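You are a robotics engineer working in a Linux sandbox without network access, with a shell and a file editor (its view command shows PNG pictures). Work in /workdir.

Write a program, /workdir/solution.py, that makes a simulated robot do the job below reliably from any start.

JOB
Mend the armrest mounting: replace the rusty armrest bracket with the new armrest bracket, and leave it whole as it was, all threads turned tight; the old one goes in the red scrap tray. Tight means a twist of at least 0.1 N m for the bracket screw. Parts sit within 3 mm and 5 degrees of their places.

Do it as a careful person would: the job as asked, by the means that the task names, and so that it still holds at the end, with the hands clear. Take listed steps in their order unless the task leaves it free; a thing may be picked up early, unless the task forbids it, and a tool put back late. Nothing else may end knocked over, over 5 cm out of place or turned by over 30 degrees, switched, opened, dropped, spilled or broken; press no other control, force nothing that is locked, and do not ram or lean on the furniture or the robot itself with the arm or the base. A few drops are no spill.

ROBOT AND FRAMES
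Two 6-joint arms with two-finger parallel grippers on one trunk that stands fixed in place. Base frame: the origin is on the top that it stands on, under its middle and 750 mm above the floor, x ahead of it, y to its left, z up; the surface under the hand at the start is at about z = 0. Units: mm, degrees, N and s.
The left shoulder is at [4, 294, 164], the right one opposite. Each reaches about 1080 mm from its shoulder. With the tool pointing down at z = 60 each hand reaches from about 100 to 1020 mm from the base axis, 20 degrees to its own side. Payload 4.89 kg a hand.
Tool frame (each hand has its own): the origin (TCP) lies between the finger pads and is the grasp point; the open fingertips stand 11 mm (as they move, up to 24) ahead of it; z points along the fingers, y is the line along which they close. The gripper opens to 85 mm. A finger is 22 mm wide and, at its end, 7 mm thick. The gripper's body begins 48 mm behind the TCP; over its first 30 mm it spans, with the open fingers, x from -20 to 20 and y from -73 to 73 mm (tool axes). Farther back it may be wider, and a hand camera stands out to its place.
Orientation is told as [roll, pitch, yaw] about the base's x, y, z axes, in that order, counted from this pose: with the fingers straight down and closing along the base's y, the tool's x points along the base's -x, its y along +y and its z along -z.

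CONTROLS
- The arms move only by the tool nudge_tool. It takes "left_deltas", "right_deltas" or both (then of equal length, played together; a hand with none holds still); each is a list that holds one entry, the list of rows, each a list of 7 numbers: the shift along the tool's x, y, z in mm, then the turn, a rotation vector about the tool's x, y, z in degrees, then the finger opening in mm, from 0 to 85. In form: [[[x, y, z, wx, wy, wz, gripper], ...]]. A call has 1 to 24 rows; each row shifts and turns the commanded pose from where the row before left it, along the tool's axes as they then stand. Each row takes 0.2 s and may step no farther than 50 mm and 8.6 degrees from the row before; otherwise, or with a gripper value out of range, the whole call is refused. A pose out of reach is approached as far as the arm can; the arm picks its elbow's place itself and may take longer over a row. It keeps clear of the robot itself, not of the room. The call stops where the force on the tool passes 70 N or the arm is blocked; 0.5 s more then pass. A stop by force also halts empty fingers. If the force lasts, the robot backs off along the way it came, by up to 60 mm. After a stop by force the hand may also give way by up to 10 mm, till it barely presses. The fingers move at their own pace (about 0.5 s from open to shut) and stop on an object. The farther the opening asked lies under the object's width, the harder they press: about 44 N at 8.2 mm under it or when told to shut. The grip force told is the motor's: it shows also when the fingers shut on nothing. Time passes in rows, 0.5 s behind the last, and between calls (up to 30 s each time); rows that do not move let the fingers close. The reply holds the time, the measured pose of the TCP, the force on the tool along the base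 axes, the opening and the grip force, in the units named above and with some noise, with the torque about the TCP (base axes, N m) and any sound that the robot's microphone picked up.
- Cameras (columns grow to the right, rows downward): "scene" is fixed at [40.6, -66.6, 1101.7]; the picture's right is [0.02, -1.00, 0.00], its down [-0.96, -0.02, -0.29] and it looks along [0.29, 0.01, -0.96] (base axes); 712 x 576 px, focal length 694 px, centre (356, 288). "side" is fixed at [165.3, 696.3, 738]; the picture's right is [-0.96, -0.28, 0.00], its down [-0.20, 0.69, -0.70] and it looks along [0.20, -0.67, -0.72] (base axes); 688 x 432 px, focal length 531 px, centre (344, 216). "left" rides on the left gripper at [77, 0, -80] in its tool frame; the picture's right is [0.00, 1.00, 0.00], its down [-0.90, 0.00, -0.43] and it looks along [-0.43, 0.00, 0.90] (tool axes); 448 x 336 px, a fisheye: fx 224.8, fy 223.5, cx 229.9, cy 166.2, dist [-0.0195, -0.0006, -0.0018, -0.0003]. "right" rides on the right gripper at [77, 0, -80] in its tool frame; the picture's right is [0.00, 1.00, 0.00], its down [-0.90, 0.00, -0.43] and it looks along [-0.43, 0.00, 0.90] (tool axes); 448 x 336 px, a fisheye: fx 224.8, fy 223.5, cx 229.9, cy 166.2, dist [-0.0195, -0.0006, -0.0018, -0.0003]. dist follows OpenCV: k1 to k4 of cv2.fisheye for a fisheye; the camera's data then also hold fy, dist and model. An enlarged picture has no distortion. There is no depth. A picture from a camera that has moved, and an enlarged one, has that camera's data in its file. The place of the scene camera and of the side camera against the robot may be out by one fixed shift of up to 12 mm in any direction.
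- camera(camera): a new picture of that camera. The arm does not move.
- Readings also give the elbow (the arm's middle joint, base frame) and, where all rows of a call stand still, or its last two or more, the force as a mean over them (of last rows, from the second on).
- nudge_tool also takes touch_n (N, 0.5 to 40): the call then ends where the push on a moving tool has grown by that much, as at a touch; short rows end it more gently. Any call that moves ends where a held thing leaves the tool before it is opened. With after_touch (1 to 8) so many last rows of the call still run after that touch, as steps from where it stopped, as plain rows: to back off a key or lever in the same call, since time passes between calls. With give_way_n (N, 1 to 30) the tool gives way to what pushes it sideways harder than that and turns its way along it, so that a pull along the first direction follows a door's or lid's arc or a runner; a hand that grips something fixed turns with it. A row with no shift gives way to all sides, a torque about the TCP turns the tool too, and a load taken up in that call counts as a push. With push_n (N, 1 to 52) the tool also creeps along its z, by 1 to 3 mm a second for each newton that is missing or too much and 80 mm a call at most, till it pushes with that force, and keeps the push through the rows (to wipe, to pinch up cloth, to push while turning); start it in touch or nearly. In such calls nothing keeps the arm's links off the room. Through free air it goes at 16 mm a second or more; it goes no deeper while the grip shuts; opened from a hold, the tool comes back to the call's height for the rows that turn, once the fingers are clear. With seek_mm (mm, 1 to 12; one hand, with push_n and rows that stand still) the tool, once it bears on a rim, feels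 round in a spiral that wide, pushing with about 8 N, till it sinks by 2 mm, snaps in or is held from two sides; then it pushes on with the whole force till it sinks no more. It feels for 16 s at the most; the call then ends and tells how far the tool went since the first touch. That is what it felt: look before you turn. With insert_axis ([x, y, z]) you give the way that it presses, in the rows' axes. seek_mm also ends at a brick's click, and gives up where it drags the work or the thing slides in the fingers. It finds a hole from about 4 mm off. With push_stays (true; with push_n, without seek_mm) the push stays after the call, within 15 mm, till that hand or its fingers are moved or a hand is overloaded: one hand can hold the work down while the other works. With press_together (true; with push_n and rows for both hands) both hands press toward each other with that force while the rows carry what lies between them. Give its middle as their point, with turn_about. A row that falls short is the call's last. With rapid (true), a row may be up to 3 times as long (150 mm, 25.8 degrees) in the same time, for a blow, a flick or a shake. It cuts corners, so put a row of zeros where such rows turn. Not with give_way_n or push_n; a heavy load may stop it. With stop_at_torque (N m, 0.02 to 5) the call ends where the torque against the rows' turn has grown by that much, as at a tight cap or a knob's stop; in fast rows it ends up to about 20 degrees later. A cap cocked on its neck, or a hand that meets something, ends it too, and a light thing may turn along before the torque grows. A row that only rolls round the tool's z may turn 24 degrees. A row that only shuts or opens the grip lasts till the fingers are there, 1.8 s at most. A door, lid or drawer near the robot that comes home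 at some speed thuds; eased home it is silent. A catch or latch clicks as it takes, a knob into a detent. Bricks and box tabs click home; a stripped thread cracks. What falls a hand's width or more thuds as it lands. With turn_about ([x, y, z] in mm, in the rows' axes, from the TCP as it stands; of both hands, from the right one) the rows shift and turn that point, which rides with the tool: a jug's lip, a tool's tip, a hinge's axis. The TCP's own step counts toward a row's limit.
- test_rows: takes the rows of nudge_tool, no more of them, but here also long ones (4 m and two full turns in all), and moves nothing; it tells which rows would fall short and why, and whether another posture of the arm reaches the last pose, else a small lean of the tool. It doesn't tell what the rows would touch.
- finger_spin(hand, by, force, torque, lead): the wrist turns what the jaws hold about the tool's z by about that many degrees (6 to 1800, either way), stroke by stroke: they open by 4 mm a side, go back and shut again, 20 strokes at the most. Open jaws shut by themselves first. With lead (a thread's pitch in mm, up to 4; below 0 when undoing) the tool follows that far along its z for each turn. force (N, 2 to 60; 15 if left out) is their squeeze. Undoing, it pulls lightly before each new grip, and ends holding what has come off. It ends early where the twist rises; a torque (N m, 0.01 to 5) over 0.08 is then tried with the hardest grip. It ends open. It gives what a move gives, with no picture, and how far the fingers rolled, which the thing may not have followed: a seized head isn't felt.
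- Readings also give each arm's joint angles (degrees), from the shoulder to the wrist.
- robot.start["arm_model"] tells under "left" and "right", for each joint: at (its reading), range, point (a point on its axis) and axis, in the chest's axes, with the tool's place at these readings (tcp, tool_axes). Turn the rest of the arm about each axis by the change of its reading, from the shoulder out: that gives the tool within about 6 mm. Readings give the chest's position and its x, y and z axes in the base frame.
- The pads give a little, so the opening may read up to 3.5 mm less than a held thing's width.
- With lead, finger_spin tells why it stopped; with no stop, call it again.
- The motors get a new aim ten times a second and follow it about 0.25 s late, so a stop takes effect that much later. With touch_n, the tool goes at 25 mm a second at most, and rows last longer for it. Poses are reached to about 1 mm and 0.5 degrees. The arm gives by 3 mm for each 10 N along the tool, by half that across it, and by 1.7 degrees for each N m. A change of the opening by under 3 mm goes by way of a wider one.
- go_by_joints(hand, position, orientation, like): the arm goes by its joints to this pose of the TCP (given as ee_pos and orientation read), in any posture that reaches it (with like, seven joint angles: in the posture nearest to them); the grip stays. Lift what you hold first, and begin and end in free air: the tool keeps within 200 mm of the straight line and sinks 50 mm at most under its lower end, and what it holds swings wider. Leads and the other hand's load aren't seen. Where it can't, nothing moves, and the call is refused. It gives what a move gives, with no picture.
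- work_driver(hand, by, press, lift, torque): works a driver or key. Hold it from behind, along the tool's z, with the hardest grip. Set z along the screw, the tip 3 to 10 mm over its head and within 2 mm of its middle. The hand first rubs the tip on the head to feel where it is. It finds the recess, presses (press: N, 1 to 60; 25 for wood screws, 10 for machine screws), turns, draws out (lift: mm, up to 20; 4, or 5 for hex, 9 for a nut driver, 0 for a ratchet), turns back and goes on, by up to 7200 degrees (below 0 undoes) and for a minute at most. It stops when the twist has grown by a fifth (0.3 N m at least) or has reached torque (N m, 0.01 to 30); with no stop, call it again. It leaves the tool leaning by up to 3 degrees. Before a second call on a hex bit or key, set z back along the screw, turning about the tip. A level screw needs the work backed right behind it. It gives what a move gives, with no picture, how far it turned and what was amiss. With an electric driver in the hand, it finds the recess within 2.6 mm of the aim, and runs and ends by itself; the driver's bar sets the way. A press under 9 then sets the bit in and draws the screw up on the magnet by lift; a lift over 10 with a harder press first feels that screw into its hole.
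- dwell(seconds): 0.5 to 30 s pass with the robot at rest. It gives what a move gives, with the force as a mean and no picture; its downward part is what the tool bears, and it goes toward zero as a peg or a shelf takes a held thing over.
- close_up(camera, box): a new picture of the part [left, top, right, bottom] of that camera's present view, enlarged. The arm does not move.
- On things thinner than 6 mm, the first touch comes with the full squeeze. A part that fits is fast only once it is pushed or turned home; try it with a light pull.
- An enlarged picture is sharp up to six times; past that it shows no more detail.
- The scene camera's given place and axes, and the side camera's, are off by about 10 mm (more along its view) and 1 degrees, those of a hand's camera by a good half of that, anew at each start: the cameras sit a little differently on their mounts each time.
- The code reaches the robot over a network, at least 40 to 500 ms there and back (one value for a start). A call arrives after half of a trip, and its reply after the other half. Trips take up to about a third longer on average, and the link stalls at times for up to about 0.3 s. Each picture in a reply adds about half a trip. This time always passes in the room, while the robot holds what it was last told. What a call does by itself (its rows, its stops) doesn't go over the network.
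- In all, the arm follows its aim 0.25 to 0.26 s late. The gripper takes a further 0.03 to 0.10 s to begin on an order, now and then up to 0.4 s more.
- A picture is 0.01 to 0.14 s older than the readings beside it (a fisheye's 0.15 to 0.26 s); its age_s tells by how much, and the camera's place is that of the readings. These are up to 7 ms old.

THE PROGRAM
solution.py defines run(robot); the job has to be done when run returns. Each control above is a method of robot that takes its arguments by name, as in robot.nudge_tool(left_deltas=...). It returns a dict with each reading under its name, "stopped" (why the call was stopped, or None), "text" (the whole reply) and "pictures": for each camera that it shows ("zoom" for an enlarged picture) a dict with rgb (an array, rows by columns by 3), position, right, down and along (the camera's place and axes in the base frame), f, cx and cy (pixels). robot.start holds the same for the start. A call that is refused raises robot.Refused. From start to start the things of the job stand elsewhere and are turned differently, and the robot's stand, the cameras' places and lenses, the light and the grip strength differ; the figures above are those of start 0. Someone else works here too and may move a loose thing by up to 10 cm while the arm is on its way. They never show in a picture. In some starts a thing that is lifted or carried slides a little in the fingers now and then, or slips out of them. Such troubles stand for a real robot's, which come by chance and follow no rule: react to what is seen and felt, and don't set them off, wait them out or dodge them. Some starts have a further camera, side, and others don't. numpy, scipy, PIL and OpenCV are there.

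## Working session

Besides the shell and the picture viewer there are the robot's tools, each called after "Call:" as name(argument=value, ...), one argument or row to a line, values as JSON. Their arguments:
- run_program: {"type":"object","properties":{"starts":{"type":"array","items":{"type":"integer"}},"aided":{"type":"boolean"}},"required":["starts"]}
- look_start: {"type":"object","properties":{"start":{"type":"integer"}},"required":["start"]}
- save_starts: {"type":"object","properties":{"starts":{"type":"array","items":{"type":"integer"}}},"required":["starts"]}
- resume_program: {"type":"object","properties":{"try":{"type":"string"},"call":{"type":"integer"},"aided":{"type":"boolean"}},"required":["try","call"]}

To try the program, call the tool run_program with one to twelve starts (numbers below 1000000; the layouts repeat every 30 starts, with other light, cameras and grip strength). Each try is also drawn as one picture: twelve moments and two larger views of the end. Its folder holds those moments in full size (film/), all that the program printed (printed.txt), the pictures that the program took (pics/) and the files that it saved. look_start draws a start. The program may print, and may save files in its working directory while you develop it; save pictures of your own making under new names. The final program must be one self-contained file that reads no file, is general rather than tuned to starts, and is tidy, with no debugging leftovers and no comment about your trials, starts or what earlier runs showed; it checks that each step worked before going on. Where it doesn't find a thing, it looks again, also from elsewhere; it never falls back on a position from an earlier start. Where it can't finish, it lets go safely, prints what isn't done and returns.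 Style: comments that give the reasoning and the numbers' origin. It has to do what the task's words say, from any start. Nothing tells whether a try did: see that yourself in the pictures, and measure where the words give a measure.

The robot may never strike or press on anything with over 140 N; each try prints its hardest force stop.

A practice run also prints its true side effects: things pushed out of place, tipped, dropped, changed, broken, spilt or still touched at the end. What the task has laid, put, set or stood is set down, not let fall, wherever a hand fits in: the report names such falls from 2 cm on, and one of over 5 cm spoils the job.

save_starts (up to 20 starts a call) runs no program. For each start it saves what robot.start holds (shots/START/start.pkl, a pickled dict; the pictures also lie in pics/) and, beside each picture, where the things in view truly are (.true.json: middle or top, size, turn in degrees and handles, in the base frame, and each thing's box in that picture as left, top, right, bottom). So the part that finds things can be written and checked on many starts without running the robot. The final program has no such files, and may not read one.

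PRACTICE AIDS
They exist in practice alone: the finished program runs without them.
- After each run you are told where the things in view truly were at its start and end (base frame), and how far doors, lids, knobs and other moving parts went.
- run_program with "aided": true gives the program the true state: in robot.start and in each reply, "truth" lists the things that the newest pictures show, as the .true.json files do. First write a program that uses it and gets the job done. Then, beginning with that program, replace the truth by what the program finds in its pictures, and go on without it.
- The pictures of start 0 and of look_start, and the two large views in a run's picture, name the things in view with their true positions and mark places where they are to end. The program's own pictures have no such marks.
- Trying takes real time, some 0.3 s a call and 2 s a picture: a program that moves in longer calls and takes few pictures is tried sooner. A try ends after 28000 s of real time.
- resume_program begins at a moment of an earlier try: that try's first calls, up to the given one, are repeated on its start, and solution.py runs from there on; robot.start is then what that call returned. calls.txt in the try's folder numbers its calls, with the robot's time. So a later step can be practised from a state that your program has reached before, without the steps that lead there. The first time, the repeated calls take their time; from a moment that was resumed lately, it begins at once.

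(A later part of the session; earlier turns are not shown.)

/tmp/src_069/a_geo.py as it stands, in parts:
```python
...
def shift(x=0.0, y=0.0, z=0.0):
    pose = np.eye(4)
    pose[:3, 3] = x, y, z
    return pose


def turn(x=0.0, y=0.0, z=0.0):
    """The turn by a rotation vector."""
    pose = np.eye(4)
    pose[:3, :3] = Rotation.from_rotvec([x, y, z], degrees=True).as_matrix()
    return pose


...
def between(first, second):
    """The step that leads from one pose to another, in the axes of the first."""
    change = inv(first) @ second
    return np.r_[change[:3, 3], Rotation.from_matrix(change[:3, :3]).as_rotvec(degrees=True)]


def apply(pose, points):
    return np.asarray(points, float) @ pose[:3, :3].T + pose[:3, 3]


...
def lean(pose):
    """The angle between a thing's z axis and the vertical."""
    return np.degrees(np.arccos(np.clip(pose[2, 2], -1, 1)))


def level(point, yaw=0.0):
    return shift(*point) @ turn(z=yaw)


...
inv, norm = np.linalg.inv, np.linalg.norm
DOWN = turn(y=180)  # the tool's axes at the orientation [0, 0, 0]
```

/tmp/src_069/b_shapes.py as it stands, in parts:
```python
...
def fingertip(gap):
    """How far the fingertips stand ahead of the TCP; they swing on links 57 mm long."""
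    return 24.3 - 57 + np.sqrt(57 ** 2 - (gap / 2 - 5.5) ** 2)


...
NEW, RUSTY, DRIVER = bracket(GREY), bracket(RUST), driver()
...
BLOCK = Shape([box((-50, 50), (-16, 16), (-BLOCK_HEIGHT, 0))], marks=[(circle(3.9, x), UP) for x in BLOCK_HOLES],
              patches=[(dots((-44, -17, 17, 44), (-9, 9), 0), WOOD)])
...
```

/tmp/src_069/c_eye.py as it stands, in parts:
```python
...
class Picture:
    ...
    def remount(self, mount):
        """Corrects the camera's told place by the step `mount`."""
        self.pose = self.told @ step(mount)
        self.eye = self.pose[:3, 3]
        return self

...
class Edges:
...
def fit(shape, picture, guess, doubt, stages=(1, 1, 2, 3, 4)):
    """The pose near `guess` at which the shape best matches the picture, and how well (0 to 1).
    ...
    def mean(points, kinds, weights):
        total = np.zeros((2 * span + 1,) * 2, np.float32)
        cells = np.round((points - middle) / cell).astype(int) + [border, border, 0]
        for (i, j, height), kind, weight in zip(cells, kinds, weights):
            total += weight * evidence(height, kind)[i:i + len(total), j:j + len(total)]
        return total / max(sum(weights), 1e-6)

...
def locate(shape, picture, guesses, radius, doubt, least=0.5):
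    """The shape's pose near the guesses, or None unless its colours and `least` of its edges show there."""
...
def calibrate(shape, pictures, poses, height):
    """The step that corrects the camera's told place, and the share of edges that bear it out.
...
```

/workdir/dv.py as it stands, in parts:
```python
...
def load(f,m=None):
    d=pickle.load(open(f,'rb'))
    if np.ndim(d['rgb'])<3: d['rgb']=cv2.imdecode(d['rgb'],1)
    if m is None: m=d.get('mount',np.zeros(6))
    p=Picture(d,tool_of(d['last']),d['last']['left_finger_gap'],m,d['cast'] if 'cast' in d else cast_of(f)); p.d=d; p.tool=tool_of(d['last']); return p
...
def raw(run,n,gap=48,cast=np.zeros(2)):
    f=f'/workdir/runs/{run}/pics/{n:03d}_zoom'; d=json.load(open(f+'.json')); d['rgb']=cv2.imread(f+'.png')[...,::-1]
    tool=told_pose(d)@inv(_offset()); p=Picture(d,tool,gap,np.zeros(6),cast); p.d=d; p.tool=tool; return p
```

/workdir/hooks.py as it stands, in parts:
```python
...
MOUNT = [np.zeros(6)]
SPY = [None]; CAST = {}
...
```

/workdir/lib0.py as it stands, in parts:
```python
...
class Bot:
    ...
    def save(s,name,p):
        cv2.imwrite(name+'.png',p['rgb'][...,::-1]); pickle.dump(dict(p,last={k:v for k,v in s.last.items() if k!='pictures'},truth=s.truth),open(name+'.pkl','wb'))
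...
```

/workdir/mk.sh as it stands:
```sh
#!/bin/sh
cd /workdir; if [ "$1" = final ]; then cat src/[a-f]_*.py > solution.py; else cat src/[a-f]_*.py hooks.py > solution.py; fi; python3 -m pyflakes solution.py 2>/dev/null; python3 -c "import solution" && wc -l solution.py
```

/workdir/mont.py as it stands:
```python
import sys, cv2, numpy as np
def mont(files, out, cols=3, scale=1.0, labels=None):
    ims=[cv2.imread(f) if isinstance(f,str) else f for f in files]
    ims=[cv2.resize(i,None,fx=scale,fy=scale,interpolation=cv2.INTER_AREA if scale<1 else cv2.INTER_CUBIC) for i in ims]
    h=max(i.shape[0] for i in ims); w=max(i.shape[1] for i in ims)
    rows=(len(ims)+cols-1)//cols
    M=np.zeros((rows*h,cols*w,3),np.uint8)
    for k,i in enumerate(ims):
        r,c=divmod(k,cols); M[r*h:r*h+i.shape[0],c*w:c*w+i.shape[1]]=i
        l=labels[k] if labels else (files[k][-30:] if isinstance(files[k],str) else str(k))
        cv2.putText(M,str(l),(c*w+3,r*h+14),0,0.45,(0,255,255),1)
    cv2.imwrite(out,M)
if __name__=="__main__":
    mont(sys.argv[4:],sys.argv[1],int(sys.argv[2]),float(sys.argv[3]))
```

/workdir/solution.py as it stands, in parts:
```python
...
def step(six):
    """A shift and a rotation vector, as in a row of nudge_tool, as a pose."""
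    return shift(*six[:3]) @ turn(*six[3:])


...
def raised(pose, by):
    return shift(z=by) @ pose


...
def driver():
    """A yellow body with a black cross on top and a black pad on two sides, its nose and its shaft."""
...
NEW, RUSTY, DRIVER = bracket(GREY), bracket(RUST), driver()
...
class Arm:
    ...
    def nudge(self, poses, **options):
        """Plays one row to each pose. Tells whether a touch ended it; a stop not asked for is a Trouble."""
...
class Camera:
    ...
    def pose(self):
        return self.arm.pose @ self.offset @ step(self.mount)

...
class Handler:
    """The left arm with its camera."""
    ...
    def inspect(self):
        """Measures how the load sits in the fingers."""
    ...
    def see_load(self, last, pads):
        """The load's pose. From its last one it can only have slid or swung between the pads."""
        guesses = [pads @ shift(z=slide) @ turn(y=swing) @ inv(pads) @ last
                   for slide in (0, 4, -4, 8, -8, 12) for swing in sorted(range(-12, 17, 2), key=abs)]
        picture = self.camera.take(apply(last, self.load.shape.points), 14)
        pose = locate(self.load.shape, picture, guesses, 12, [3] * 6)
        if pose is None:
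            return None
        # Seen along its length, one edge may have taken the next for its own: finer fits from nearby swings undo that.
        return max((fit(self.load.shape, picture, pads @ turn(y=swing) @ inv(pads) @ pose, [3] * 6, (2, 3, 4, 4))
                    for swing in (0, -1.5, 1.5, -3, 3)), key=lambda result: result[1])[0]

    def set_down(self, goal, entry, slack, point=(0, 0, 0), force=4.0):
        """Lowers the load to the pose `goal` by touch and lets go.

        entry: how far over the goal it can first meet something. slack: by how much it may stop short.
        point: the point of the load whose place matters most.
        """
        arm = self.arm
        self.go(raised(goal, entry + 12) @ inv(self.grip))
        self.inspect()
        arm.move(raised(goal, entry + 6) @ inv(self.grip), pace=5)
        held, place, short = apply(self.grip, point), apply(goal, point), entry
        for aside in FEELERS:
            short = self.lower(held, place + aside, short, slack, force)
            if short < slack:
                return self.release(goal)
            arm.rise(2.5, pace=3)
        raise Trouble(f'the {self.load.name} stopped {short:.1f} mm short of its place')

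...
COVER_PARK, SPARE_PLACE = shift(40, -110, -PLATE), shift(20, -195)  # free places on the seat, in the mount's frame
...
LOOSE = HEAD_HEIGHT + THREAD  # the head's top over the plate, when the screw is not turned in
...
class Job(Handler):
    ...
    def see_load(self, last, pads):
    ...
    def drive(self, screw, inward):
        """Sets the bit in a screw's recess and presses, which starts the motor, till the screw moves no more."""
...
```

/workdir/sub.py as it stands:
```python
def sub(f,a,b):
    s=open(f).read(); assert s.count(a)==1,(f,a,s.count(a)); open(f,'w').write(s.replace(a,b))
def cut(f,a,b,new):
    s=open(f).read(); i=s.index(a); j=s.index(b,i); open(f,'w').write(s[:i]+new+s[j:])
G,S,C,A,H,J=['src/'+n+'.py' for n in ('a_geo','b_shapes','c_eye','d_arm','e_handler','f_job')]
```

```bash
cd /workdir; cat rv.py; ls runs/069_start511 | head; ls runs/069_start511/pics | tail -60 | tr '\n' ' '; grep -n close_up runs/069_start511/calls.txt | tail -42 | cut -d: -f2 | awk '{printf "%s@%s ", $1, $2}'; ls runs/069_start511/film
```

```text
"""rv.py run first last [size]: raw pictures of a final run"""
import sys
from dv import *
run=sys.argv[1]; a,b=int(sys.argv[2]),int(sys.argv[3]); size=int(sys.argv[4]) if len(sys.argv)>4 else 250
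times=[l.split()[:2] for l in open(f'runs/{run}/calls.txt') if 'close_up' in l]
F=sorted(glob.glob(f'runs/{run}/pics/*_zoom.png')); ims=[];L=[]
for k,f in enumerate(F):
    if a<=k<=b:
        n=int(f.split('/')[-1][:3]); p=raw(run,n); im=cv2.imread(f); z=size/max(im.shape); ims.append(cv2.resize(im,None,fx=z,fy=z,interpolation=cv2.INTER_AREA)); L.append(f'{n} c{times[k][0]} t{times[k][1]}')
        print(k,n,times[k],p.tool[:3,3].round(),round(heading(p.tool)),round(180-lean(p.tool)))
mont(ims,'v/a.png',int(sys.argv[5]) if len(sys.argv)>5 else 6,1,L)
calls.txt
film
film.png
pics
printed.txt
solution.py
443_zoom.json 443_zoom.png 445_zoom.json 445_zoom.png 476_zoom.json 476_zoom.png 478_zoom.json 478_zoom.png 501_zoom.json 501_zoom.png 503_zoom.json 503_zoom.png 524_zoom.json 524_zoom.png 526_zoom.json 526_zoom.png 547_zoom.json 547_zoom.png 549_zoom.json 549_zoom.png 579_zoom.json 579_zoom.png 581_zoom.json 581_zoom.png 610_zoom.json 610_zoom.png 613_zoom.json 613_zoom.png 642_zoom.json 642_zoom.png 644_zoom.json 644_zoom.png 674_zoom.json 674_zoom.png 676_zoom.json 676_zoom.png 706_zoom.json 706_zoom.png 708_zoom.json 708_zoom.png 738_zoom.json 738_zoom.png 740_zoom.json 740_zoom.png 770_zoom.json 770_zoom.png 772_zoom.json 772_zoom.png 801_zoom.json 801_zoom.png 803_zoom.json 803_zoom.png 837_zoom.json 837_zoom.png 848_zoom.json 848_zoom.png 849_zoom.json 849_zoom.png 861_zoom.json 861_zoom.png 313@453.0 322@466.5 324@469.0 331@476.8 335@483.9 346@504.0 348@508.5 352@517.1 355@524.1 357@526.5 375@552.5 377@554.3 397@583.1 399@585.6 428@626.2 430@628.7 452@660.5 454@663.0 474@692.5 476@695.2 496@729.6 498@731.1 527@768.0 529@769.5 558@806.5 560@808.5 589@846.5 591@848.0 620@885.3 622@886.5 651@923.8 653@925.2 682@962.6 684@964.1 713@1000.6 715@1002.0 744@1039.2 746@1040.6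 779@1088.9 790@1102.0 791@1102.7 802@1118.4 00_0s.png
01_41s.png
02_88s.png
03_132s.png
04_191s.png
05_266s.png
06_406s.png
07_561s.png
08_692s.png
09_808s.png
10_995s.png
11_1120s.png
```

```bash
cd /workdir && N=$(ls runs/069_start511/pics/*_zoom.png | wc -l); echo $N; python3 rv.py 069_start511 $((N-36)) $((N-13)) 225 6; sed -n '398,428p;476,528p' runs/069_start511/calls.txt | awk '{printf "%s:%s:%s ", $1,$2,substr($4,1,3)}'; cat dv.py
```

```text
109
73 392 ['348', '508.5'] [334. -49. 352.] 45 79
74 396 ['352', '517.1'] [333. -47. 354.] 45 78
75 399 ['355', '524.1'] [393.   6. 307.] 1 1
76 401 ['357', '526.5'] [337.   4. 295.] 0 1
77 420 ['375', '552.5'] [457.   4. 309.] 0 1
78 422 ['377', '554.3'] [405.   3. 296.] 0 1
79 443 ['397', '583.1'] [524.   3. 309.] 0 1
80 445 ['399', '585.6'] [469.   6. 297.] 0 1
81 476 ['428', '626.2'] [524.   5. 308.] 0 2
82 478 ['430', '628.7'] [469.   4. 296.] 0 2
83 501 ['452', '660.5'] [521.   4. 304.] 0 3
84 503 ['454', '663.0'] [469.   7. 291.] -1 3
85 524 ['474', '692.5'] [522.   8. 303.] 0 3
86 526 ['476', '695.2'] [467.   4. 289.] 0 3
87 547 ['496', '729.6'] [352. 537. 293.] -2 3
88 549 ['498', '731.1'] [338. 537. 276.] -1 3
89 579 ['527', '768.0'] [352. 536. 294.] -2 1
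90 581 ['529', '769.5'] [340. 537. 276.] -2 1
91 610 ['558', '806.5'] [350. 537. 293.] -2 2
92 613 ['560', '808.5'] [339. 538. 277.] -2 2
93 642 ['589', '846.5'] [349. 535. 294.] -2 2
94 644 ['591', '848.0'] [338. 539. 276.] -2 1
95 674 ['620', '885.3'] [350. 540. 294.] -2 2
96 676 ['622', '886.5'] [339. 537. 278.] -2 1
398:585.5:nud 399:585.6:clo 400:587.4:nud 401:588.4:nud 402:590.7:nud 403:592.1:nud 404:593.5:nud 405:595.0:nud 406:596.4:nud 407:597.8:nud 408:599.2:nud 409:600.6:nud 410:602.0:nud 411:603.4:nud 412:604.8:nud 413:606.2:nud 414:607.6:nud 415:609.0:nud 416:610.5:nud 417:611.9:nud 418:613.3:nud 419:614.7:nud 420:616.1:nud 421:617.5:nud 422:618.9:nud 423:620.3:nud 424:622.1:nud 425:623.3:nud 426:624.5:nud 427:626.1:nud 428:626.2:clo 476:695.2:clo 477:697.3:nud 478:698.3:nud 479:702.4:nud 480:703.8:nud 481:705.2:nud 482:706.6:nud 483:708.1:nud 484:709.5:nud 485:710.9:nud 486:712.4:nud 487:713.9:nud 488:715.3:nud 489:716.7:nud 490:718.1:nud 491:719.3:nud 492:724.7:nud 493:726.5:nud 494:727.5:nud 495:729.5:nud 496:729.6:clo 497:731.0:nud 498:731.1:clo 499:733.4:nud 500:734.4:nud 501:736.2:nud 502:737.8:nud 503:738.6:nud 504:739.4:nud 505:741.2:nud 506:742.0:nud 507:742.8:nud 508:744.5:nud 509:745.3:nud 510:746.1:nud 511:748.2:nud 512:749.0:nud 513:750.0:nud 514:752.0:nud 515:752.8:nud 516:753.6:nud 517:755.3:nud 518:756.1:nud 519:757.3:nud 520:759.3:nud 521:760.1:nud 522:761.7:nud 523:762.9:nud 524:763.9:nud 525:765.9:nud 526:767.9:nud 527:768.0:clo 528:769.4:nud """offline helpers"""
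import pickle,glob,numpy as np,cv2
from mont import mont
for f in sorted(glob.glob('/workdir/src/[a-f]_*.py')): exec(compile(open(f).read(),f,'exec'))
def tool_of(l,h='left'):
    T=shift(*l[h+'_ee_pos']); T[:3,:3]=Rotation.from_euler('xyz',l[h+'_orientation'],degrees=True).as_matrix(); return T@DOWN
import re,types
@cache
def _cast(s):
    g=glob.glob(f'/workdir/shots/{s}/start.pkl')
    if not g: return np.zeros(2)
    st=pickle.load(open(g[0],'rb')); return Camera(types.SimpleNamespace(robot=types.SimpleNamespace(start=st),side='left',pose=tool_of(st))).cast
def cast_of(f): return _cast(int(re.search(r'start(\d+)',f).group(1)))
def load(f,m=None):
    d=pickle.load(open(f,'rb'))
    if np.ndim(d['rgb'])<3: d['rgb']=cv2.imdecode(d['rgb'],1)
    if m is None: m=d.get('mount',np.zeros(6))
    p=Picture(d,tool_of(d['last']),d['last']['left_finger_gap'],m,d['cast'] if 'cast' in d else cast_of(f)); p.d=d; p.tool=tool_of(d['last']); return p
def u8(o): return np.ascontiguousarray(np.clip(np.nan_to_num(o),0,255).astype('u1')[...,::-1])
def draw(p,items,z=1.5,grip=False,gain=1.):
    im=cv2.resize(u8(np.asarray(p.d['rgb'],float)*gain),None,fx=z,fy=z,interpolation=cv2.INTER_CUBIC)
    for sh,T in items:
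        e=Edges(p,sh,T,.7); px=p.pixels(apply(T,e.points)); ok=(np.abs(e.misses(T))<np.maximum(.4,e.scale))&(e.clear>.3)
        for q,o in zip(px,ok): cv2.circle(im,tuple(((q+.5)*z*16-8).astype(int).tolist()),int(8*z),(0,255,0) if o else (255,0,255),-1,cv2.LINE_AA,4)
    if grip:
        for T,s in p.screens[1:]:
            for a,b,_,_ in s.edges():
                u=p.pixels(apply(T,[a,b]))*z; cv2.line(im,tuple(u[0].astype(int).tolist()),tuple(u[1].astype(int).tolist()),(255,255,0),1)
    return im
def ortho(p,T,hx,hy,res):
    a,b=np.meshgrid(np.arange(-hx,hx+1e-6,res),np.arange(-hy,hy+1e-6,res)); return p.colours(p.pixels(apply(T,np.stack([a,-b,0*a],-1))))
def tpose(t):
    n=t['name']; c=np.array(t['centre'],float); y=t['yaw']
    if 'armrest bracket' in n: return level(c,y+90)@shift(0,-25,-4)
    if n=='screw cover': return level(c,y+90)@shift(z=-8.5)
    if n=='screw block': return level(c,y)@shift(z=6)
    if 'tray' in n: return level([c[0],c[1],25],y+90)
    if n.startswith('electric'): return level(c,y)@shift(z=67)
np.set_printoptions(precision=2,suppress=True,linewidth=170)
import json
@cache
def _offset():
    st=pickle.load(open('/workdir/shots/0/start.pkl','rb')); return inv(tool_of(st))@told_pose(st['pictures']['left'])
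def raw(run,n,gap=48,cast=np.zeros(2)):
    f=f'/workdir/runs/{run}/pics/{n:03d}_zoom'; d=json.load(open(f+'.json')); d['rgb']=cv2.imread(f+'.png')[...,::-1]
    tool=told_pose(d)@inv(_offset()); p=Picture(d,tool,gap,np.zeros(6),cast); p.d=d; p.tool=tool; return p
```

View /workdir/v/a.png

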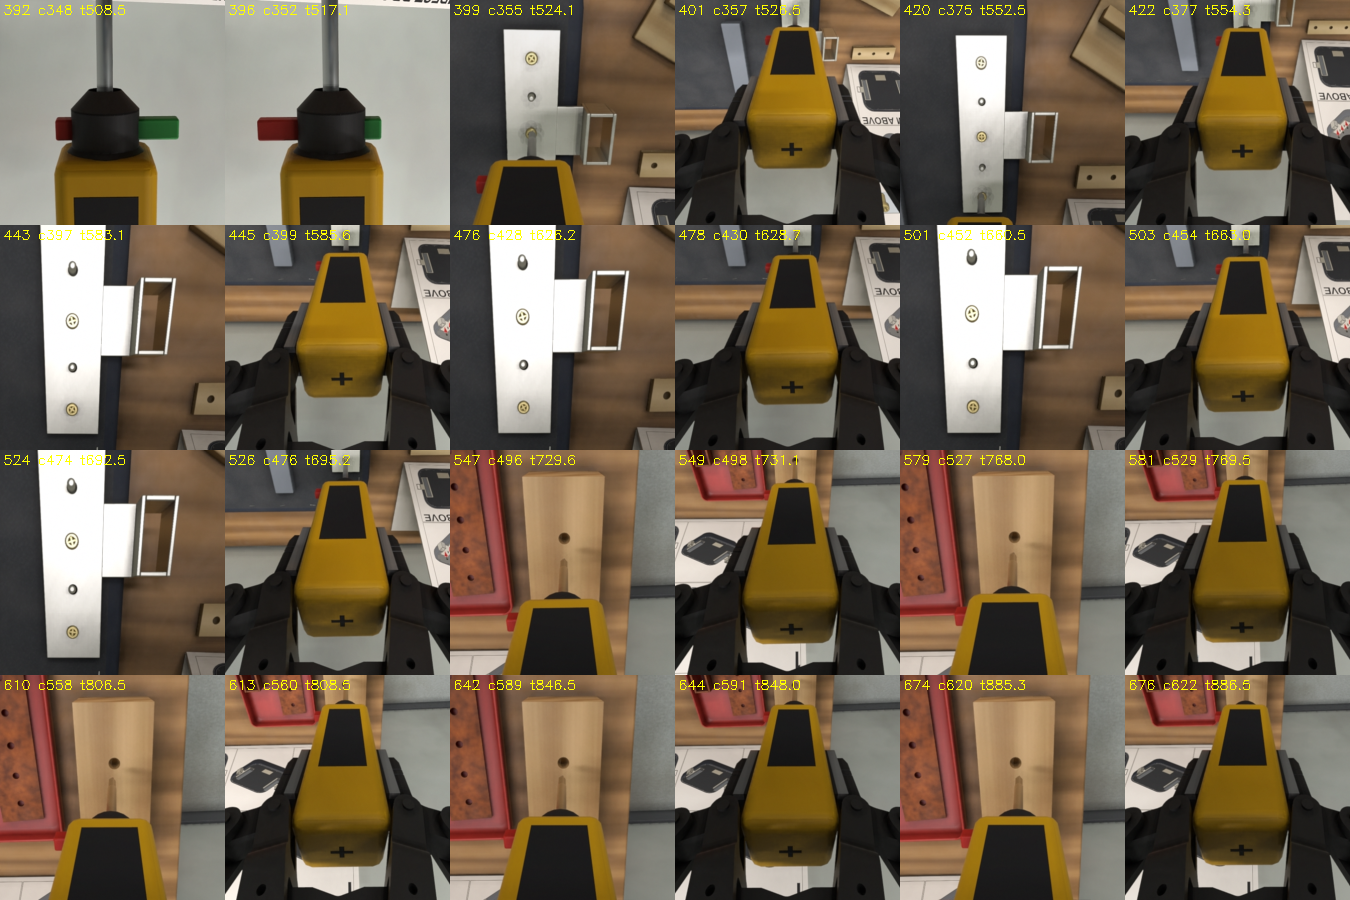

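```bash
cd /workdir && grep -l "not felt to be tight" runs/0[4-6]*/printed.txt | tr '\n' ' '; echo; grep -h ' in:' runs/05[0-9]*/dev.txt | tail -8 | cut -c1-200; cat > t66.py <<'EOF'
from dv import *
run='069_start511'; F=sorted(glob.glob(f'runs/{run}/pics/*_zoom.png')); N=[int(f.split('/')[-1][:3]) for f in F]
P=[raw(run,n,60) for n in N[2:9]]; B=level([465,190,12],-90); V=[]
for p in P:
    q=locate(BLOCK,p,[B@turn(z=a) for a in range(-6,7,2)],28,[3,3,10,0,0,3])
    if q is not None: V.append((p,q))
m,b,s=calibrate(BLOCK,*zip(*V),12); print(len(V),m,b[:3,3],s); np.save('/tmp/m511.npy',m)
for n in (401,422,445,478,503,526,549,581,613,644,676,708,740,772,803):
    p=raw(run,n,42).remount(m); pads=p.tool@shift(z=fingertip(42)-4); last=p.tool@inv(shift(z=-19)@DOWN); R=[]
    for slide in (0,-4,-8,-12,-16,-20):
        for sw in (-6,-3,0,3,6):
            R.append(fit(DRIVER,p,pads@shift(z=slide)@turn(y=sw)@inv(pads)@last,[3]*6))
    R.sort(key=lambda r:-r[1]); q=R[0][0]
    print(n,round(R[0][1],2),'in hand',between(last,q),'tip',apply(q,[0,0,-220]),'lean',round(lean(q),1),flush=True)
EOF
timeout 100 python3 t66.py
```

```text
runs/057_start225/printed.txt runs/057_start304/printed.txt runs/058_start311/printed.txt runs/058_start315/printed.txt runs/060_start337/printed.txt runs/060_start346/printed.txt runs/060_start354/printed.txt runs/060_start357/printed.txt runs/061_start402/printed.txt runs/061_start406/printed.txt runs/069_start510/printed.txt runs/069_start511/printed.txt 
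      in: 283.8/0 283.5/2 283.3/3 282.7/5 281.9/6 280.8/3 280.4/4 279.5/4 278.5/4 278.0/5 277.1/5 275.8/4 T [0.38, -0.26, 0.25] True
      in: 283.0/0 282.8/3 282.8/2 282.5/4 281.6/6 280.9/4 280.4/4 279.5/6 278.6/4 278.0/4 277.3/4 275.9/5 T [0.11, -0.26, 0.27] True
      in: 283.7/0 283.5/-1 283.4/2 283.4/4 282.6/4 282.0/4 281.3/7 280.2/4 279.4/4 278.7/4 277.9/5 276.7/5 T [0.04, 0.25, 0.46] True
      in: 282.1/-1 282.1/2 281.9/5 281.4/3 280.6/4 280.0/4 279.3/5 278.5/4 277.9/5 277.0/5 276.3/6 276.7/3 275.2/8 T [-0.05, -0.04, 0.25] True
      in: 281.8/-0 281.8/-0 281.8/4 281.7/4 280.8/3 280.4/4 279.7/4 278.7/5 278.3/5 277.3/4 276.8/4 275.9/6 274.8/7 274.6/4 273.9/6 T [-0.15, 0.01, 0.32] True
      in: 284.6/-2 284.6/0 284.5/3 284.3/4 283.3/3 282.6/4 281.9/5 280.9/5 280.2/4 279.5/5 278.5/5 277.5/2 T [0.01, -0.04, 0.2] True
      in: 283.5/-0 283.5/2 283.5/3 283.0/4 282.4/4 281.8/4 280.9/5 280.2/7 279.0/5 278.4/7 277.4/4 277.9/7 277.1/1 276.1/10 274.1/5 T [-0.06, -0.05, 0.3] True
      in: 281.2/-1 281.1/3 281.1/2 280.9/5 280.3/4 279.6/6 278.6/5 277.9/4 277.3/4 276.3/6 275.5/4 274.1/5 274.2/5 272.5/4 272.3/3 270.5/15 270.5/4 T [-0.04, 0.0, 0.21] True
7 [ 3.73 -5.31  3.89 -0.09  0.26 -0.12] [465.6  190.02  12.  ] 0.9749679420332932
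401 0.91 in hand [ 3.26  0.7   2.09 -0.63  1.23 -0.08] tip [338.44   5.12  95.78] lean 0.5
422 0.92 in hand [ 3.58  0.66  2.02 -0.62  1.6  -0.24] tip [406.54   3.36  97.47] lean 0.3
445 0.93 in hand [ 4.15  0.51  3.01 -0.39  2.4   0.35] tip [468.57   7.28  98.9 ] lean 1.1
478 0.93 in hand [ 5.11  0.78  7.23 -0.7   3.29  0.68] tip [469.01   2.83 102.07] lean 1.2
503 0.91 in hand [ 6.9   0.91 10.29 -0.78  4.54  0.45] tip [469.01   7.19 100.5 ] lean 1.5
526 0.93 in hand [ 6.88  0.86 10.3  -0.67  4.49  0.55] tip [465.58   5.81  98.66] lean 1.8
549 0.88 in hand [ 8.43  0.87 12.96 -0.55  4.94  1.04] tip [336.6  538.59  88.76] lean 2.3
581 0.86 in hand [ 8.77  0.72 12.27 -0.54  4.99  0.49] tip [333.86 537.61  88.38] lean 3.7
613 0.89 in hand [ 8.89  0.66 11.99 -0.52  5.1   0.28] tip [331.91 540.32  88.41] lean 3.9
644 0.85 in hand [ 8.94  0.54 11.52 -0.36  5.15  0.11] tip [331.5  539.49  87.51] lean 3.9
676 0.86 in hand [ 8.77  0.48 11.2  -0.25  5.08  0.04] tip [331.73 539.26  88.76] lean 4.1
708 0.87 in hand [ 8.8   0.51 10.94 -0.24  5.07  0.16] tip [331.75 540.34  88.67] lean 3.9
740 0.87 in hand [ 8.9   0.49 10.86 -0.25  5.1  -0.01] tip [333.1  537.74  86.78] lean 3.7
772 0.86 in hand [ 9.06  0.52 10.69 -0.25  5.21  0.15] tip [331.08 538.9   87.43] lean 4.1
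803 0.87 in hand [ 8.69  0.5  10.79 -0.28  4.83  0.01] tip [333.31 539.08  88.92] lean 3.6
```

```bash
cd /workdir && cat > t67.py <<'EOF'
from dv import *
import time
run='069_start511'; m=np.load('/tmp/m511.npy'); G0=inv(shift(z=-19)@DOWN); grip=G0@step([6.88,.86,10.3,-.67,4.49,.55]); g2=grip
for n in (526,549,581,613,644,676,708,740,772,803):
    p=raw(run,n,42).remount(m); pads=p.tool@shift(z=fingertip(42)-4); last=p.tool@grip
    guesses=[pads@shift(z=slide)@turn(y=swing)@inv(pads)@last for slide in (0,4,-4,8,-8,12) for swing in sorted(range(-12,17,2),key=abs)]
    t=time.time(); pose=locate(DRIVER,p,guesses,12,[3]*6); t1=time.time()-t
    R=[fit(DRIVER,p,pads@turn(y=s)@inv(pads)@pose,[3]*6,(2,3,4,4)) for s in (0,-1.5,1.5,-3,3)]
    q,s=max(R,key=lambda r:r[1]); grip=inv(p.tool)@q
    print(n,'%.1fs'%t1,'locate',between(p.tool@G0,pose),'final',between(G0,grip),round(s,2),[round(r[1],2) for r in R],'tool lean %.1f'%(180-lean(p.tool)),flush=True)
EOF
timeout 100 python3 t67.py; cat > /tmp/res511.py <<'EOF'

def _run(robot):
    job = Job(robot); arm = job.arm; arm.opening = 0
    job.camera.mount = MOUNT[0] = np.array([3.73, -5.31, 3.89, -0.09, 0.26, -0.12]); job.camera.cast = job.helper_camera.cast
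    job.block.pose = level([465.6, 190, 12], -90); job.mount.shape = NEW; job.mount.pose = level([405, 6, 75]); job.new.pose = job.mount.pose
    job.cover.pose = job.mount.pose @ COVER_PARK; job.tray.pose = level([333, 404, 25]); job.driver.pose = level([339, 538, 226], -1); job.stand.pose = level([339, 538, 70], -1)
    job.load = job.driver; job.width = 42; job.grip = inv(shift(z=-19) @ DOWN) @ step([4.15, .51, 3.01, -.39, 2.4, .35]); job.way = True
    job.homes[job.screws[2]] = job.mount, shift(66, 0, LOOSE); job.threaded.discard(job.screws[2])
    def drive_in():
        for k in range(22):
            arm.nudge([raised(arm.aim, -0.25 * (k < 15) * row) for row in (1, 2, 3, 4)])
            print('k', k, arm.pose[2, 3].round(1), arm.force, arm.torque, SPY[0].last['text'].splitlines()[-1][:60] if k == 16 else '')
        for k in range(8):
            arm.nudge([arm.aim], push_n=9); print('p', k, arm.pose[2, 3].round(1), arm.force, arm.torque)
        for k in range(4):
            arm.nudge([arm.aim] * 6, push_n=9); print('P', k, arm.pose[2, 3].round(1), arm.force, arm.torque)
        return True
    job.drive_in = drive_in
    job.drive(job.screws[2], True); job.inspect(); print('grip', between(inv(shift(z=-19) @ DOWN), job.grip))
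EOF
./mk.sh && cat /tmp/res511.py >> solution.py
```

```text
526 0.4s locate [ 6.89  0.87 10.29 -0.69  4.5   0.52] final [ 6.88  0.86 10.3  -0.68  4.49  0.53] 0.92 [np.float64(0.92), np.float64(0.92), np.float64(0.92), np.float64(0.86), np.float64(0.86)] tool lean 2.9
549 0.8s locate [ 6.91  0.65 10.75 -0.55  3.45  0.48] final [ 6.84  0.67 10.79 -0.56  3.33  0.56] 0.77 [np.float64(0.75), np.float64(0.77), np.float64(0.75), np.float64(0.77), np.float64(0.69)] tool lean 2.8
581 0.8s locate [ 5.32  0.73  0.41 -0.64  2.16  0.63] final [ 5.45  0.77  0.34 -0.64  2.26  0.75] 0.63 [np.float64(0.63), np.float64(0.61), np.float64(0.6), np.float64(0.54), np.float64(0.59)] tool lean 1.4
613 0.8s locate [ 5.47  0.66 -0.02 -0.63  2.3   0.31] final [ 5.85  0.67 -0.23 -0.62  2.84  0.41] 0.67 [np.float64(0.65), np.float64(0.67), np.float64(0.65), np.float64(0.51), np.float64(0.65)] tool lean 1.5
644 0.8s locate [ 5.51  0.49 -0.52 -0.43  2.34 -0.03] final [ 5.84  0.59 -0.71 -0.43  2.83  0.29] 0.64 [np.float64(0.64), np.float64(0.63), np.float64(0.62), np.float64(0.51), np.float64(0.57)] tool lean 1.3
676 0.8s locate [ 5.18  0.57 -0.77 -0.39  2.08  0.12] final [ 5.32  0.48 -0.9  -0.35  2.2  -0.11] 0.63 [np.float64(0.63), np.float64(0.63), np.float64(0.63), np.float64(0.56), np.float64(0.63)] tool lean 1.2
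708 0.8s locate [ 5.01  0.7  -0.97 -0.39  1.85  0.53] final [ 5.01  0.66 -0.98 -0.39  1.85  0.44] 0.65 [np.float64(0.65), np.float64(0.65), np.float64(0.65), np.float64(0.54), np.float64(0.63)] tool lean 1.2
740 0.8s locate [ 5.18  0.6  -1.27 -0.36  1.93  0.23] final [ 5.32  0.62 -1.31 -0.36  2.15  0.28] 0.62 [np.float64(0.62), np.float64(0.62), np.float64(0.58), np.float64(0.57), np.float64(0.58)] tool lean 1.5
772 0.8s locate [ 5.26  0.48 -1.22 -0.36  1.92 -0.11] final [ 5.48  0.47 -1.39 -0.35  2.18 -0.09] 0.63 [np.float64(0.63), np.float64(0.63), np.float64(0.62), np.float64(0.58), np.float64(0.61)] tool lean 1.3
803 0.8s locate [ 5.28  0.69 -1.47 -0.43  1.98  0.38] final [ 6.11  0.54 -2.06 -0.36  3.12  0.11] 0.63 [np.float64(0.63), np.float64(0.63), np.float64(0.63), np.float64(0.53), np.float64(0.61)] tool lean 1.4
1897 solution.py
```

Call:
resume_program(
  try="069_start511",
  call=396,
  aided=true,
)

```text
start 511: the program ran to its end; ended at 638 s after 45 calls; force stops 0; side effects: ts drivers power is still touched; picture: runs/070_start511/film.png
truly, at the start (base frame, mm): armrest bracket middle [264.0, 203.0, 37.0], turned -116.0 degrees; armrest bracket middle [405.0, -330.0, 79.0], turned 90.0 degrees; screw cover middle [405.0, 5.0, 84.0], turned -90.0 degrees; screw cover middle [405.0, -305.0, 84.0], turned -90.0 degrees; rusty armrest bracket middle [405.0, 30.0, 79.0], turned -90.0 degrees; scrap top [333.0, 404.0, 4.0], turned -90.0 degrees; seat leaflet middle [601.0, 339.0, 133.0], turned -92.0 degrees; screw block middle [465.0, 190.0, 6.0], turned -90.0 degrees; typist seat middle [405.0, -150.0, 43.0], turned -90.0 degrees; cross screwdriver middle [423.0, 536.0, 101.0], turned -1.0 degrees; electric cross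 screwdriver middle [339.0, 538.0, 159.0], turned -1.0 degrees; way bar (green end pushed in: it drives in; red: o middle [339.0, 543.0, 108.0], slid to -5.0 (shut -5.0, open 5.0); red scrap tray middle [333.0, 404.0, 13.0], turned -90.0 degrees; tool block middle [382.0, 536.0, 35.0], turned -1.0 degrees
truly, at the end (base frame, mm): armrest bracket middle [405.0, 30.0, 79.0], turned -90.0 degrees; armrest bracket middle [405.0, -330.0, 79.0], turned 90.0 degrees; bracket screw middle [339.0, 5.0, 71.0], turned 172.0 degrees; bracket screw middle [405.0, 5.0, 71.0], turned -75.0 degrees; bracket screw middle [471.0, 5.0, 71.0], turned -91.0 degrees; screw cover middle [445.0, -106.0, 79.0], turned -90.0 degrees; screw cover middle [405.0, -305.0, 84.0], turned -90.0 degrees; rusty armrest bracket middle [332.0, 403.0, 21.0], turned 89.0 degrees; scrap top [333.0, 404.0, 4.0], turned -90.0 degrees; electric cross screwdriver middle [471.0, 5.0, 242.0], turned 1.0 degrees; way bar (green end pushed in: it drives in; red: o middle [472.0, 0.0, 192.0], slid to 5.0 (shut -5.0, open 5.0); electric cross screwdriver shaft middle [473.0, 6.0, 138.0], turned to 3946.5 degrees (shut 0.0, open 360.0); typist seat middle [405.0, -150.0, 43.0], turned -90.0 degrees; screw block middle [466.0, 190.0, 6.0], turned -90.0 degrees; bracket rest middle [264.0, 203.0, 14.0], turned -116.0 degrees; seat leaflet middle [601.0, 339.0, 133.0], turned -92.0 degrees
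truly, parts that move: way bar (green end pushed in: it drives in; red: o slides from -5 (shut) to 5 (open) mm: -5 at the start, -5 to 5 on the way, 5 at the end; electric cross screwdriver shaft turns from 0 (shut) to 360 (open) degrees: 0 at the start, 0 to 14655.7 on the way, 3946.5 at the end
k 0 281.1 [-0.7, -0.7, -0.9] [0.05, 0.11, 0.03]    [t 593, call 8]
k 1 281.2 [-0.7, -0.5, 2.4] [-0.08, 0.13, 0.03]    [t 595, call 9]
k 2 281.2 [-0.8, 0.0, 3.7] [-0.02, 0.2, -0.02]    [t 596, call 10]
k 3 280.9 [-1.0, 0.2, 4.8] [0.01, 0.17, 0.0]    [t 598, call 11]
k 4 280.3 [-0.5, -0.4, 5.4] [-0.06, 0.17, -0.01]    [t 599, call 12]
k 5 279.3 [-0.7, 0.1, 3.5] [-0.05, 0.12, 0.02]    [t 600, call 13]
k 6 278.9 [-1.3, 0.5, 4.3] [0.03, 0.23, 0.03]    [t 602, call 14]
k 7 278.3 [-0.2, -0.9, 4.6] [-0.04, 0.17, 0.02]    [t 603, call 15]
k 8 277.2 [-0.8, 0.2, 3.1] [-0.06, 0.19, -0.03]    [t 604, call 16]
k 9 276.4 [-0.6, 0.2, 5.2] [-0.01, 0.25, 0.02]    [t 606, call 17]
k 10 275.4 [-1.2, 1.3, 5.8] [0.04, 0.18, -0.03]    [t 607, call 18]
k 11 274.1 [-1.7, 0.2, 4.6] [0.03, 0.14, 0.25]    [t 609, call 19]
k 12 274.0 [-0.6, -1.4, 4.9] [-0.18, 0.1, 0.34]    [t 610, call 20]
k 13 273.7 [0.8, -0.7, 8.6] [-0.04, 0.29, 0.04]    [t 612, call 21]
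k 14 274.1 [-2.1, -0.2, 15.4] [0.05, 0.46, 0.03]    [t 613, call 22]
k 15 273.1 [-0.3, -1.7, 8.8] [-0.17, -0.06, 0.35]    [t 614, call 23]
k 16 272.7 [-0.2, -0.6, 9.0] [-0.19, -0.06, 0.16] chest axes: [[1.0, 0.0, 0.0001], [0.0, 1.0, 0.0], [-0.0001,    [t 616, call 24]
k 17 273.4 [0.7, -1.2, 8.3] [0.18, -0.06, 0.05]    [t 617, call 25]
k 18 272.2 [1.7, -1.0, 6.2] [-0.33, -0.23, 0.14]    [t 619, call 26]
k 19 271.9 [1.1, -1.3, 5.8] [-0.13, -0.09, 0.05]    [t 620, call 27]
k 20 271.9 [-0.5, -0.3, 6.6] [-0.12, -0.08, 0.19]    [t 622, call 28]
k 21 272.2 [-1.5, 1.2, 8.1] [-0.02, 0.04, 0.04]    [t 623, call 29]
p 0 272.0 [-0.1, -2.2, 3.5] [-0.03, 0.22, 0.02]   [t 624, call 30]
p 1 271.2 [0.1, -1.1, 0.8] [-0.14, -0.02, -0.01]   [t 625, call 31]
p 2 272.1 [-1.5, 0.1, 8.6] [-0.05, 0.0, -0.01]   [t 625, call 32]
p 3 271.8 [-0.9, 0.3, 6.1] [-0.07, 0.0, 0.01]   [t 626, call 33]
p 4 270.8 [-0.7, -1.0, 6.6] [-0.28, 0.11, 0.0]   [t 627, call 34]
p 5 270.6 [0.5, -0.5, 4.6] [-0.09, 0.06, 0.36]   [t 628, call 35]
p 6 270.4 [0.7, -1.1, 1.3] [-0.18, 0.08, 0.13]   [t 629, call 36]
p 7 270.4 [-0.6, 0.3, 2.7] [-0.14, 0.08, 0.19]   [t 629, call 37]
P 0 270.1 [-0.7, -1.2, 4.5] [-0.18, 0.1, 0.44]   [t 631, call 38]
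P 1 269.7 [-0.4, -0.9, 6.4] [-0.12, 0.02, 0.53]   [t 633, call 39]
P 2 269.2 [1.6, -0.8, 5.4] [-0.05, 0.17, -0.01]   [t 635, call 40]
P 3 269.7 [0.1, -0.3, 9.1] [-0.02, -0.11, 0.04]   [t 637, call 41]
grip [ 2.9  0.3  8.1 -0.2  2.4  1.6]   [t 638, call 43]
```

```bash
cd /workdir && cp /tmp/solution_069.py solution.py; grep '^   p' runs/070_start511/dev.txt | cut -c1-150
```

```text
   p001 NEW OK [405.6   5.1  75. ] 0.1 [0.83, 0.83] [1.0, 1.0] err [0.6 0.1 0. ] tilt 0/0
   p002 DRIVER OK [471.7   3.9 315.4] 0.2 [0.92, 0.92] [1.0] err [-0.5  0.   0.4] tilt None/0
   p003 DRIVER OK [471.5   4.8 309.4] 1.3 [0.72, 0.92] [0.5] err [-0.8 -0.6  0.4] tilt None/0
```

```bash
cd /workdir && nproc && cat > t68.py <<'EOF'
import os; os.environ['OMP_NUM_THREADS']=os.environ['OPENBLAS_NUM_THREADS']='1'
from dv import *
import multiprocessing as mp, time
cv2.setNumThreads(1)
def both(shape,p,pads,pose):
    old=max((fit(shape,p,pads@turn(y=s)@inv(pads)@pose,[3]*6,(2,3,4,4)) for s in (0,-1.5,1.5,-3,3)),key=lambda r:r[1])
    new=max([old]+[fit(shape,p,pads@shift(z=d)@turn(y=s)@inv(pads)@pose,[3]*6,(2,3,4,4)) for d in (-3,-6,-9,-12) for s in (0,-1.5,1.5,-3,3)],key=lambda r:r[1])
    return old,new
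def seq(start):
    run='069_start511'; m=np.load('/tmp/m511.npy'); G0=inv(shift(z=-19)@DOWN); grip=G0@step(start[1]); out=[]
    for n in start[0]:
        p=raw(run,n,42).remount(m); pads=p.tool@shift(z=fingertip(42)-4); last=p.tool@grip
        guesses=[pads@shift(z=slide)@turn(y=swing)@inv(pads)@last for slide in (0,4,-4,8,-8,12) for swing in sorted(range(-12,17,2),key=abs)]
        t=time.time(); old,new=both(DRIVER,p,pads,locate(DRIVER,p,guesses,12,[3]*6)); grip=inv(p.tool)@new[0]
        out.append(f'{n} {between(G0,grip)} {old[1]:.2f} -> {new[1]:.2f} {time.time()-t:.1f}s')
    return '\n'.join(out)
def one(a):
    run,l=a; p=load(f'{run}/p{l["n"]:03d}.pkl'); sh=globals()[l['shape']]; pads=p.tool@shift(z=fingertip(p.d['last']['left_finger_gap'])-4)
    old,new=both(sh,p,pads,l['pose']); d=norm(apply(old[0],sh.points)-apply(new[0],sh.points),axis=1).max(); E=[]
    for t in p.d['truth'] or []:
        if l['shape']=='DRIVER' and t['name'].endswith('shaft') and t.get('pivot'): E.append([norm(apply(r[0],[0,0,-220])-t['pivot']) for r in (old,new)])
        if l['shape']=='COVER' and t['name']=='screw cover' and 'centre' in t: E.append([norm(apply(r[0],[0,0,8.5])-t['centre']) for r in (old,new)])
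        if l['shape'] in('NEW','RUSTY') and 'armrest bracket' in t['name'] and 'centre' in t: E.append([norm(apply(r[0],[0,25,4])-t['centre']) for r in (old,new)])
    return run[5:],l['n'],l['shape'],round(d,1),round(old[1],2),round(new[1],2),np.array(min(E)) if E else None
J=[(r,l) for r in sorted(glob.glob('runs/060_start*')+glob.glob('runs/058_start*')) if os.path.exists(r+'/log.pkl') for l in pickle.load(open(r+'/log.pkl','rb')) if l['radius']==12 and l['pose'] is not None]
rng=np.random.default_rng(0); J=[J[i] for i in rng.permutation(len(J))]; R=[]; t0=time.time()
with mp.Pool() as P:
    for s in P.map(seq,[((549,581,613),[6.88,.86,10.3,-.67,4.49,.55]),((644,),[5.85,.67,-.23,-.62,2.84,.41]),((708,),[5.32,.48,-.9,-.35,2.2,-.11]),((772,),[5.32,.62,-1.31,-.36,2.15,.28])]): print(s,flush=True)
    for r in P.imap_unordered(one,J):
        R.append(r)
        if r[3]>0.8: print(*r,flush=True)
        if time.time()-t0>70: break
for s in ('DRIVER','COVER','NEW','RUSTY'):
    E=np.array([r[6] for r in R if r[2]==s and r[6] is not None]); print(s,sum(r[2]==s for r in R),len(E),*((E.mean(0),E.max(0)) if len(E) else ()))
EOF
timeout 120 python3 t68.py
```

```text
2
549 [ 8.83  0.81 12.5  -0.53  5.16  0.95] 0.76 -> 0.88 2.1s
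581 [ 8.9   0.72 12.18 -0.53  5.13  0.52] 0.66 -> 0.87 2.1s
613 [ 7.82  0.71 11.59 -0.55  4.32  0.32] 0.66 -> 0.81 2.1s
644 [ 7.73  0.6  11.23 -0.4   4.18  0.13] 0.63 -> 0.81 2.2s
708 [ 7.42  0.56 10.67 -0.28  3.94  0.16] 0.64 -> 0.81 2.1s
772 [ 7.82  0.57 10.4  -0.29  4.17  0.19] 0.63 -> 0.80 1.9s
058_start312 86 COVER 1.4 0.9 0.91 [1.74 1.92]
060_start354 88 COVER 1.3 0.88 0.88 [1.96 1.55]
DRIVER 97 97 [1.22 1.22] [2.21 2.35]
COVER 22 22 [1.47 1.47] [2.27 2.27]
NEW 14 14 [1.12 1.12] [1.57 1.57]
RUSTY 23 23 [0.92 0.92] [1.46 1.46]
```

```bash
cd /workdir && cat > /tmp/e.py <<'EOF'
from sub import *
cut(H,"        # Seen along its length, one edge may have taken","\n    def set_down(",'''        # Seen along its length, one edge may have taken the next for its own, above all when the load has been pushed
        # up between the knuckles. Finer fits from nearby slides and swings undo that.
        for slides in ((0, -3, -6, -9, -12), (0,)):
            starts = [pads @ shift(z=slide) @ turn(y=swing) @ inv(pads) @ pose
                      for slide in slides for swing in (0, -1.5, 1.5, -3, 3)]
            pose, _ = max((fit(self.load.shape, picture, start, [3] * 6, (2, 3, 4, 4)) for start in starts),
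                          key=lambda result: result[1])
        return pose
''')
EOF
PYTHONPATH=. python3 /tmp/e.py; ./mk.sh final; awk 'length>120' solution.py; diff /tmp/solution_069.py solution.py; cat > t69.py <<'EOF'
from dv import *
m=np.load('/tmp/m511.npy'); G0=inv(shift(z=-19)@DOWN)
for n,g in ((549,[6.88,.86,10.3,-.67,4.49,.55]),(613,[5.45,.77,.34,-.64,2.26,.75]),(644,[5.85,.67,-.23,-.62,2.84,.41]),(772,[5.32,.62,-1.31,-.36,2.15,.28])):
    p=raw('069_start511',n,42).remount(m); h=types.SimpleNamespace(camera=types.SimpleNamespace(take=lambda *a:p),load=types.SimpleNamespace(shape=DRIVER))
    print(n,between(p.tool@G0,Handler.see_load(h,p.tool@G0@step(g),p.tool@shift(z=fingertip(42)-4))))
EOF
timeout 60 python3 t69.py; cp solution.py /tmp/solution_071.py
```

```text
1790 solution.py
1027,1029c1027,1034
<         # Seen along its length, one edge may have taken the next for its own: finer fits from nearby swings undo that.
<         return max((fit(self.load.shape, picture, pads @ turn(y=swing) @ inv(pads) @ pose, [3] * 6, (2, 3, 4, 4))
<                     for swing in (0, -1.5, 1.5, -3, 3)), key=lambda result: result[1])[0]
---
>         # Seen along its length, one edge may have taken the next for its own, above all when the load has been pushed
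>         # up between the knuckles. Finer fits from nearby slides and swings undo that.
>         for slides in ((0, -3, -6, -9, -12), (0,)):
>             starts = [pads @ shift(z=slide) @ turn(y=swing) @ inv(pads) @ pose
>                       for slide in slides for swing in (0, -1.5, 1.5, -3, 3)]
>             pose, _ = max((fit(self.load.shape, picture, start, [3] * 6, (2, 3, 4, 4)) for start in starts),
>                           key=lambda result: result[1])
>         return pose
549 [ 8.83  0.8  12.5  -0.53  5.17  0.95]
613 [ 8.99  0.67 11.93 -0.52  5.19  0.33]
644 [ 8.93  0.55 11.51 -0.36  5.14  0.14]
772 [ 9.03  0.52 10.68 -0.26  5.2   0.14]
```

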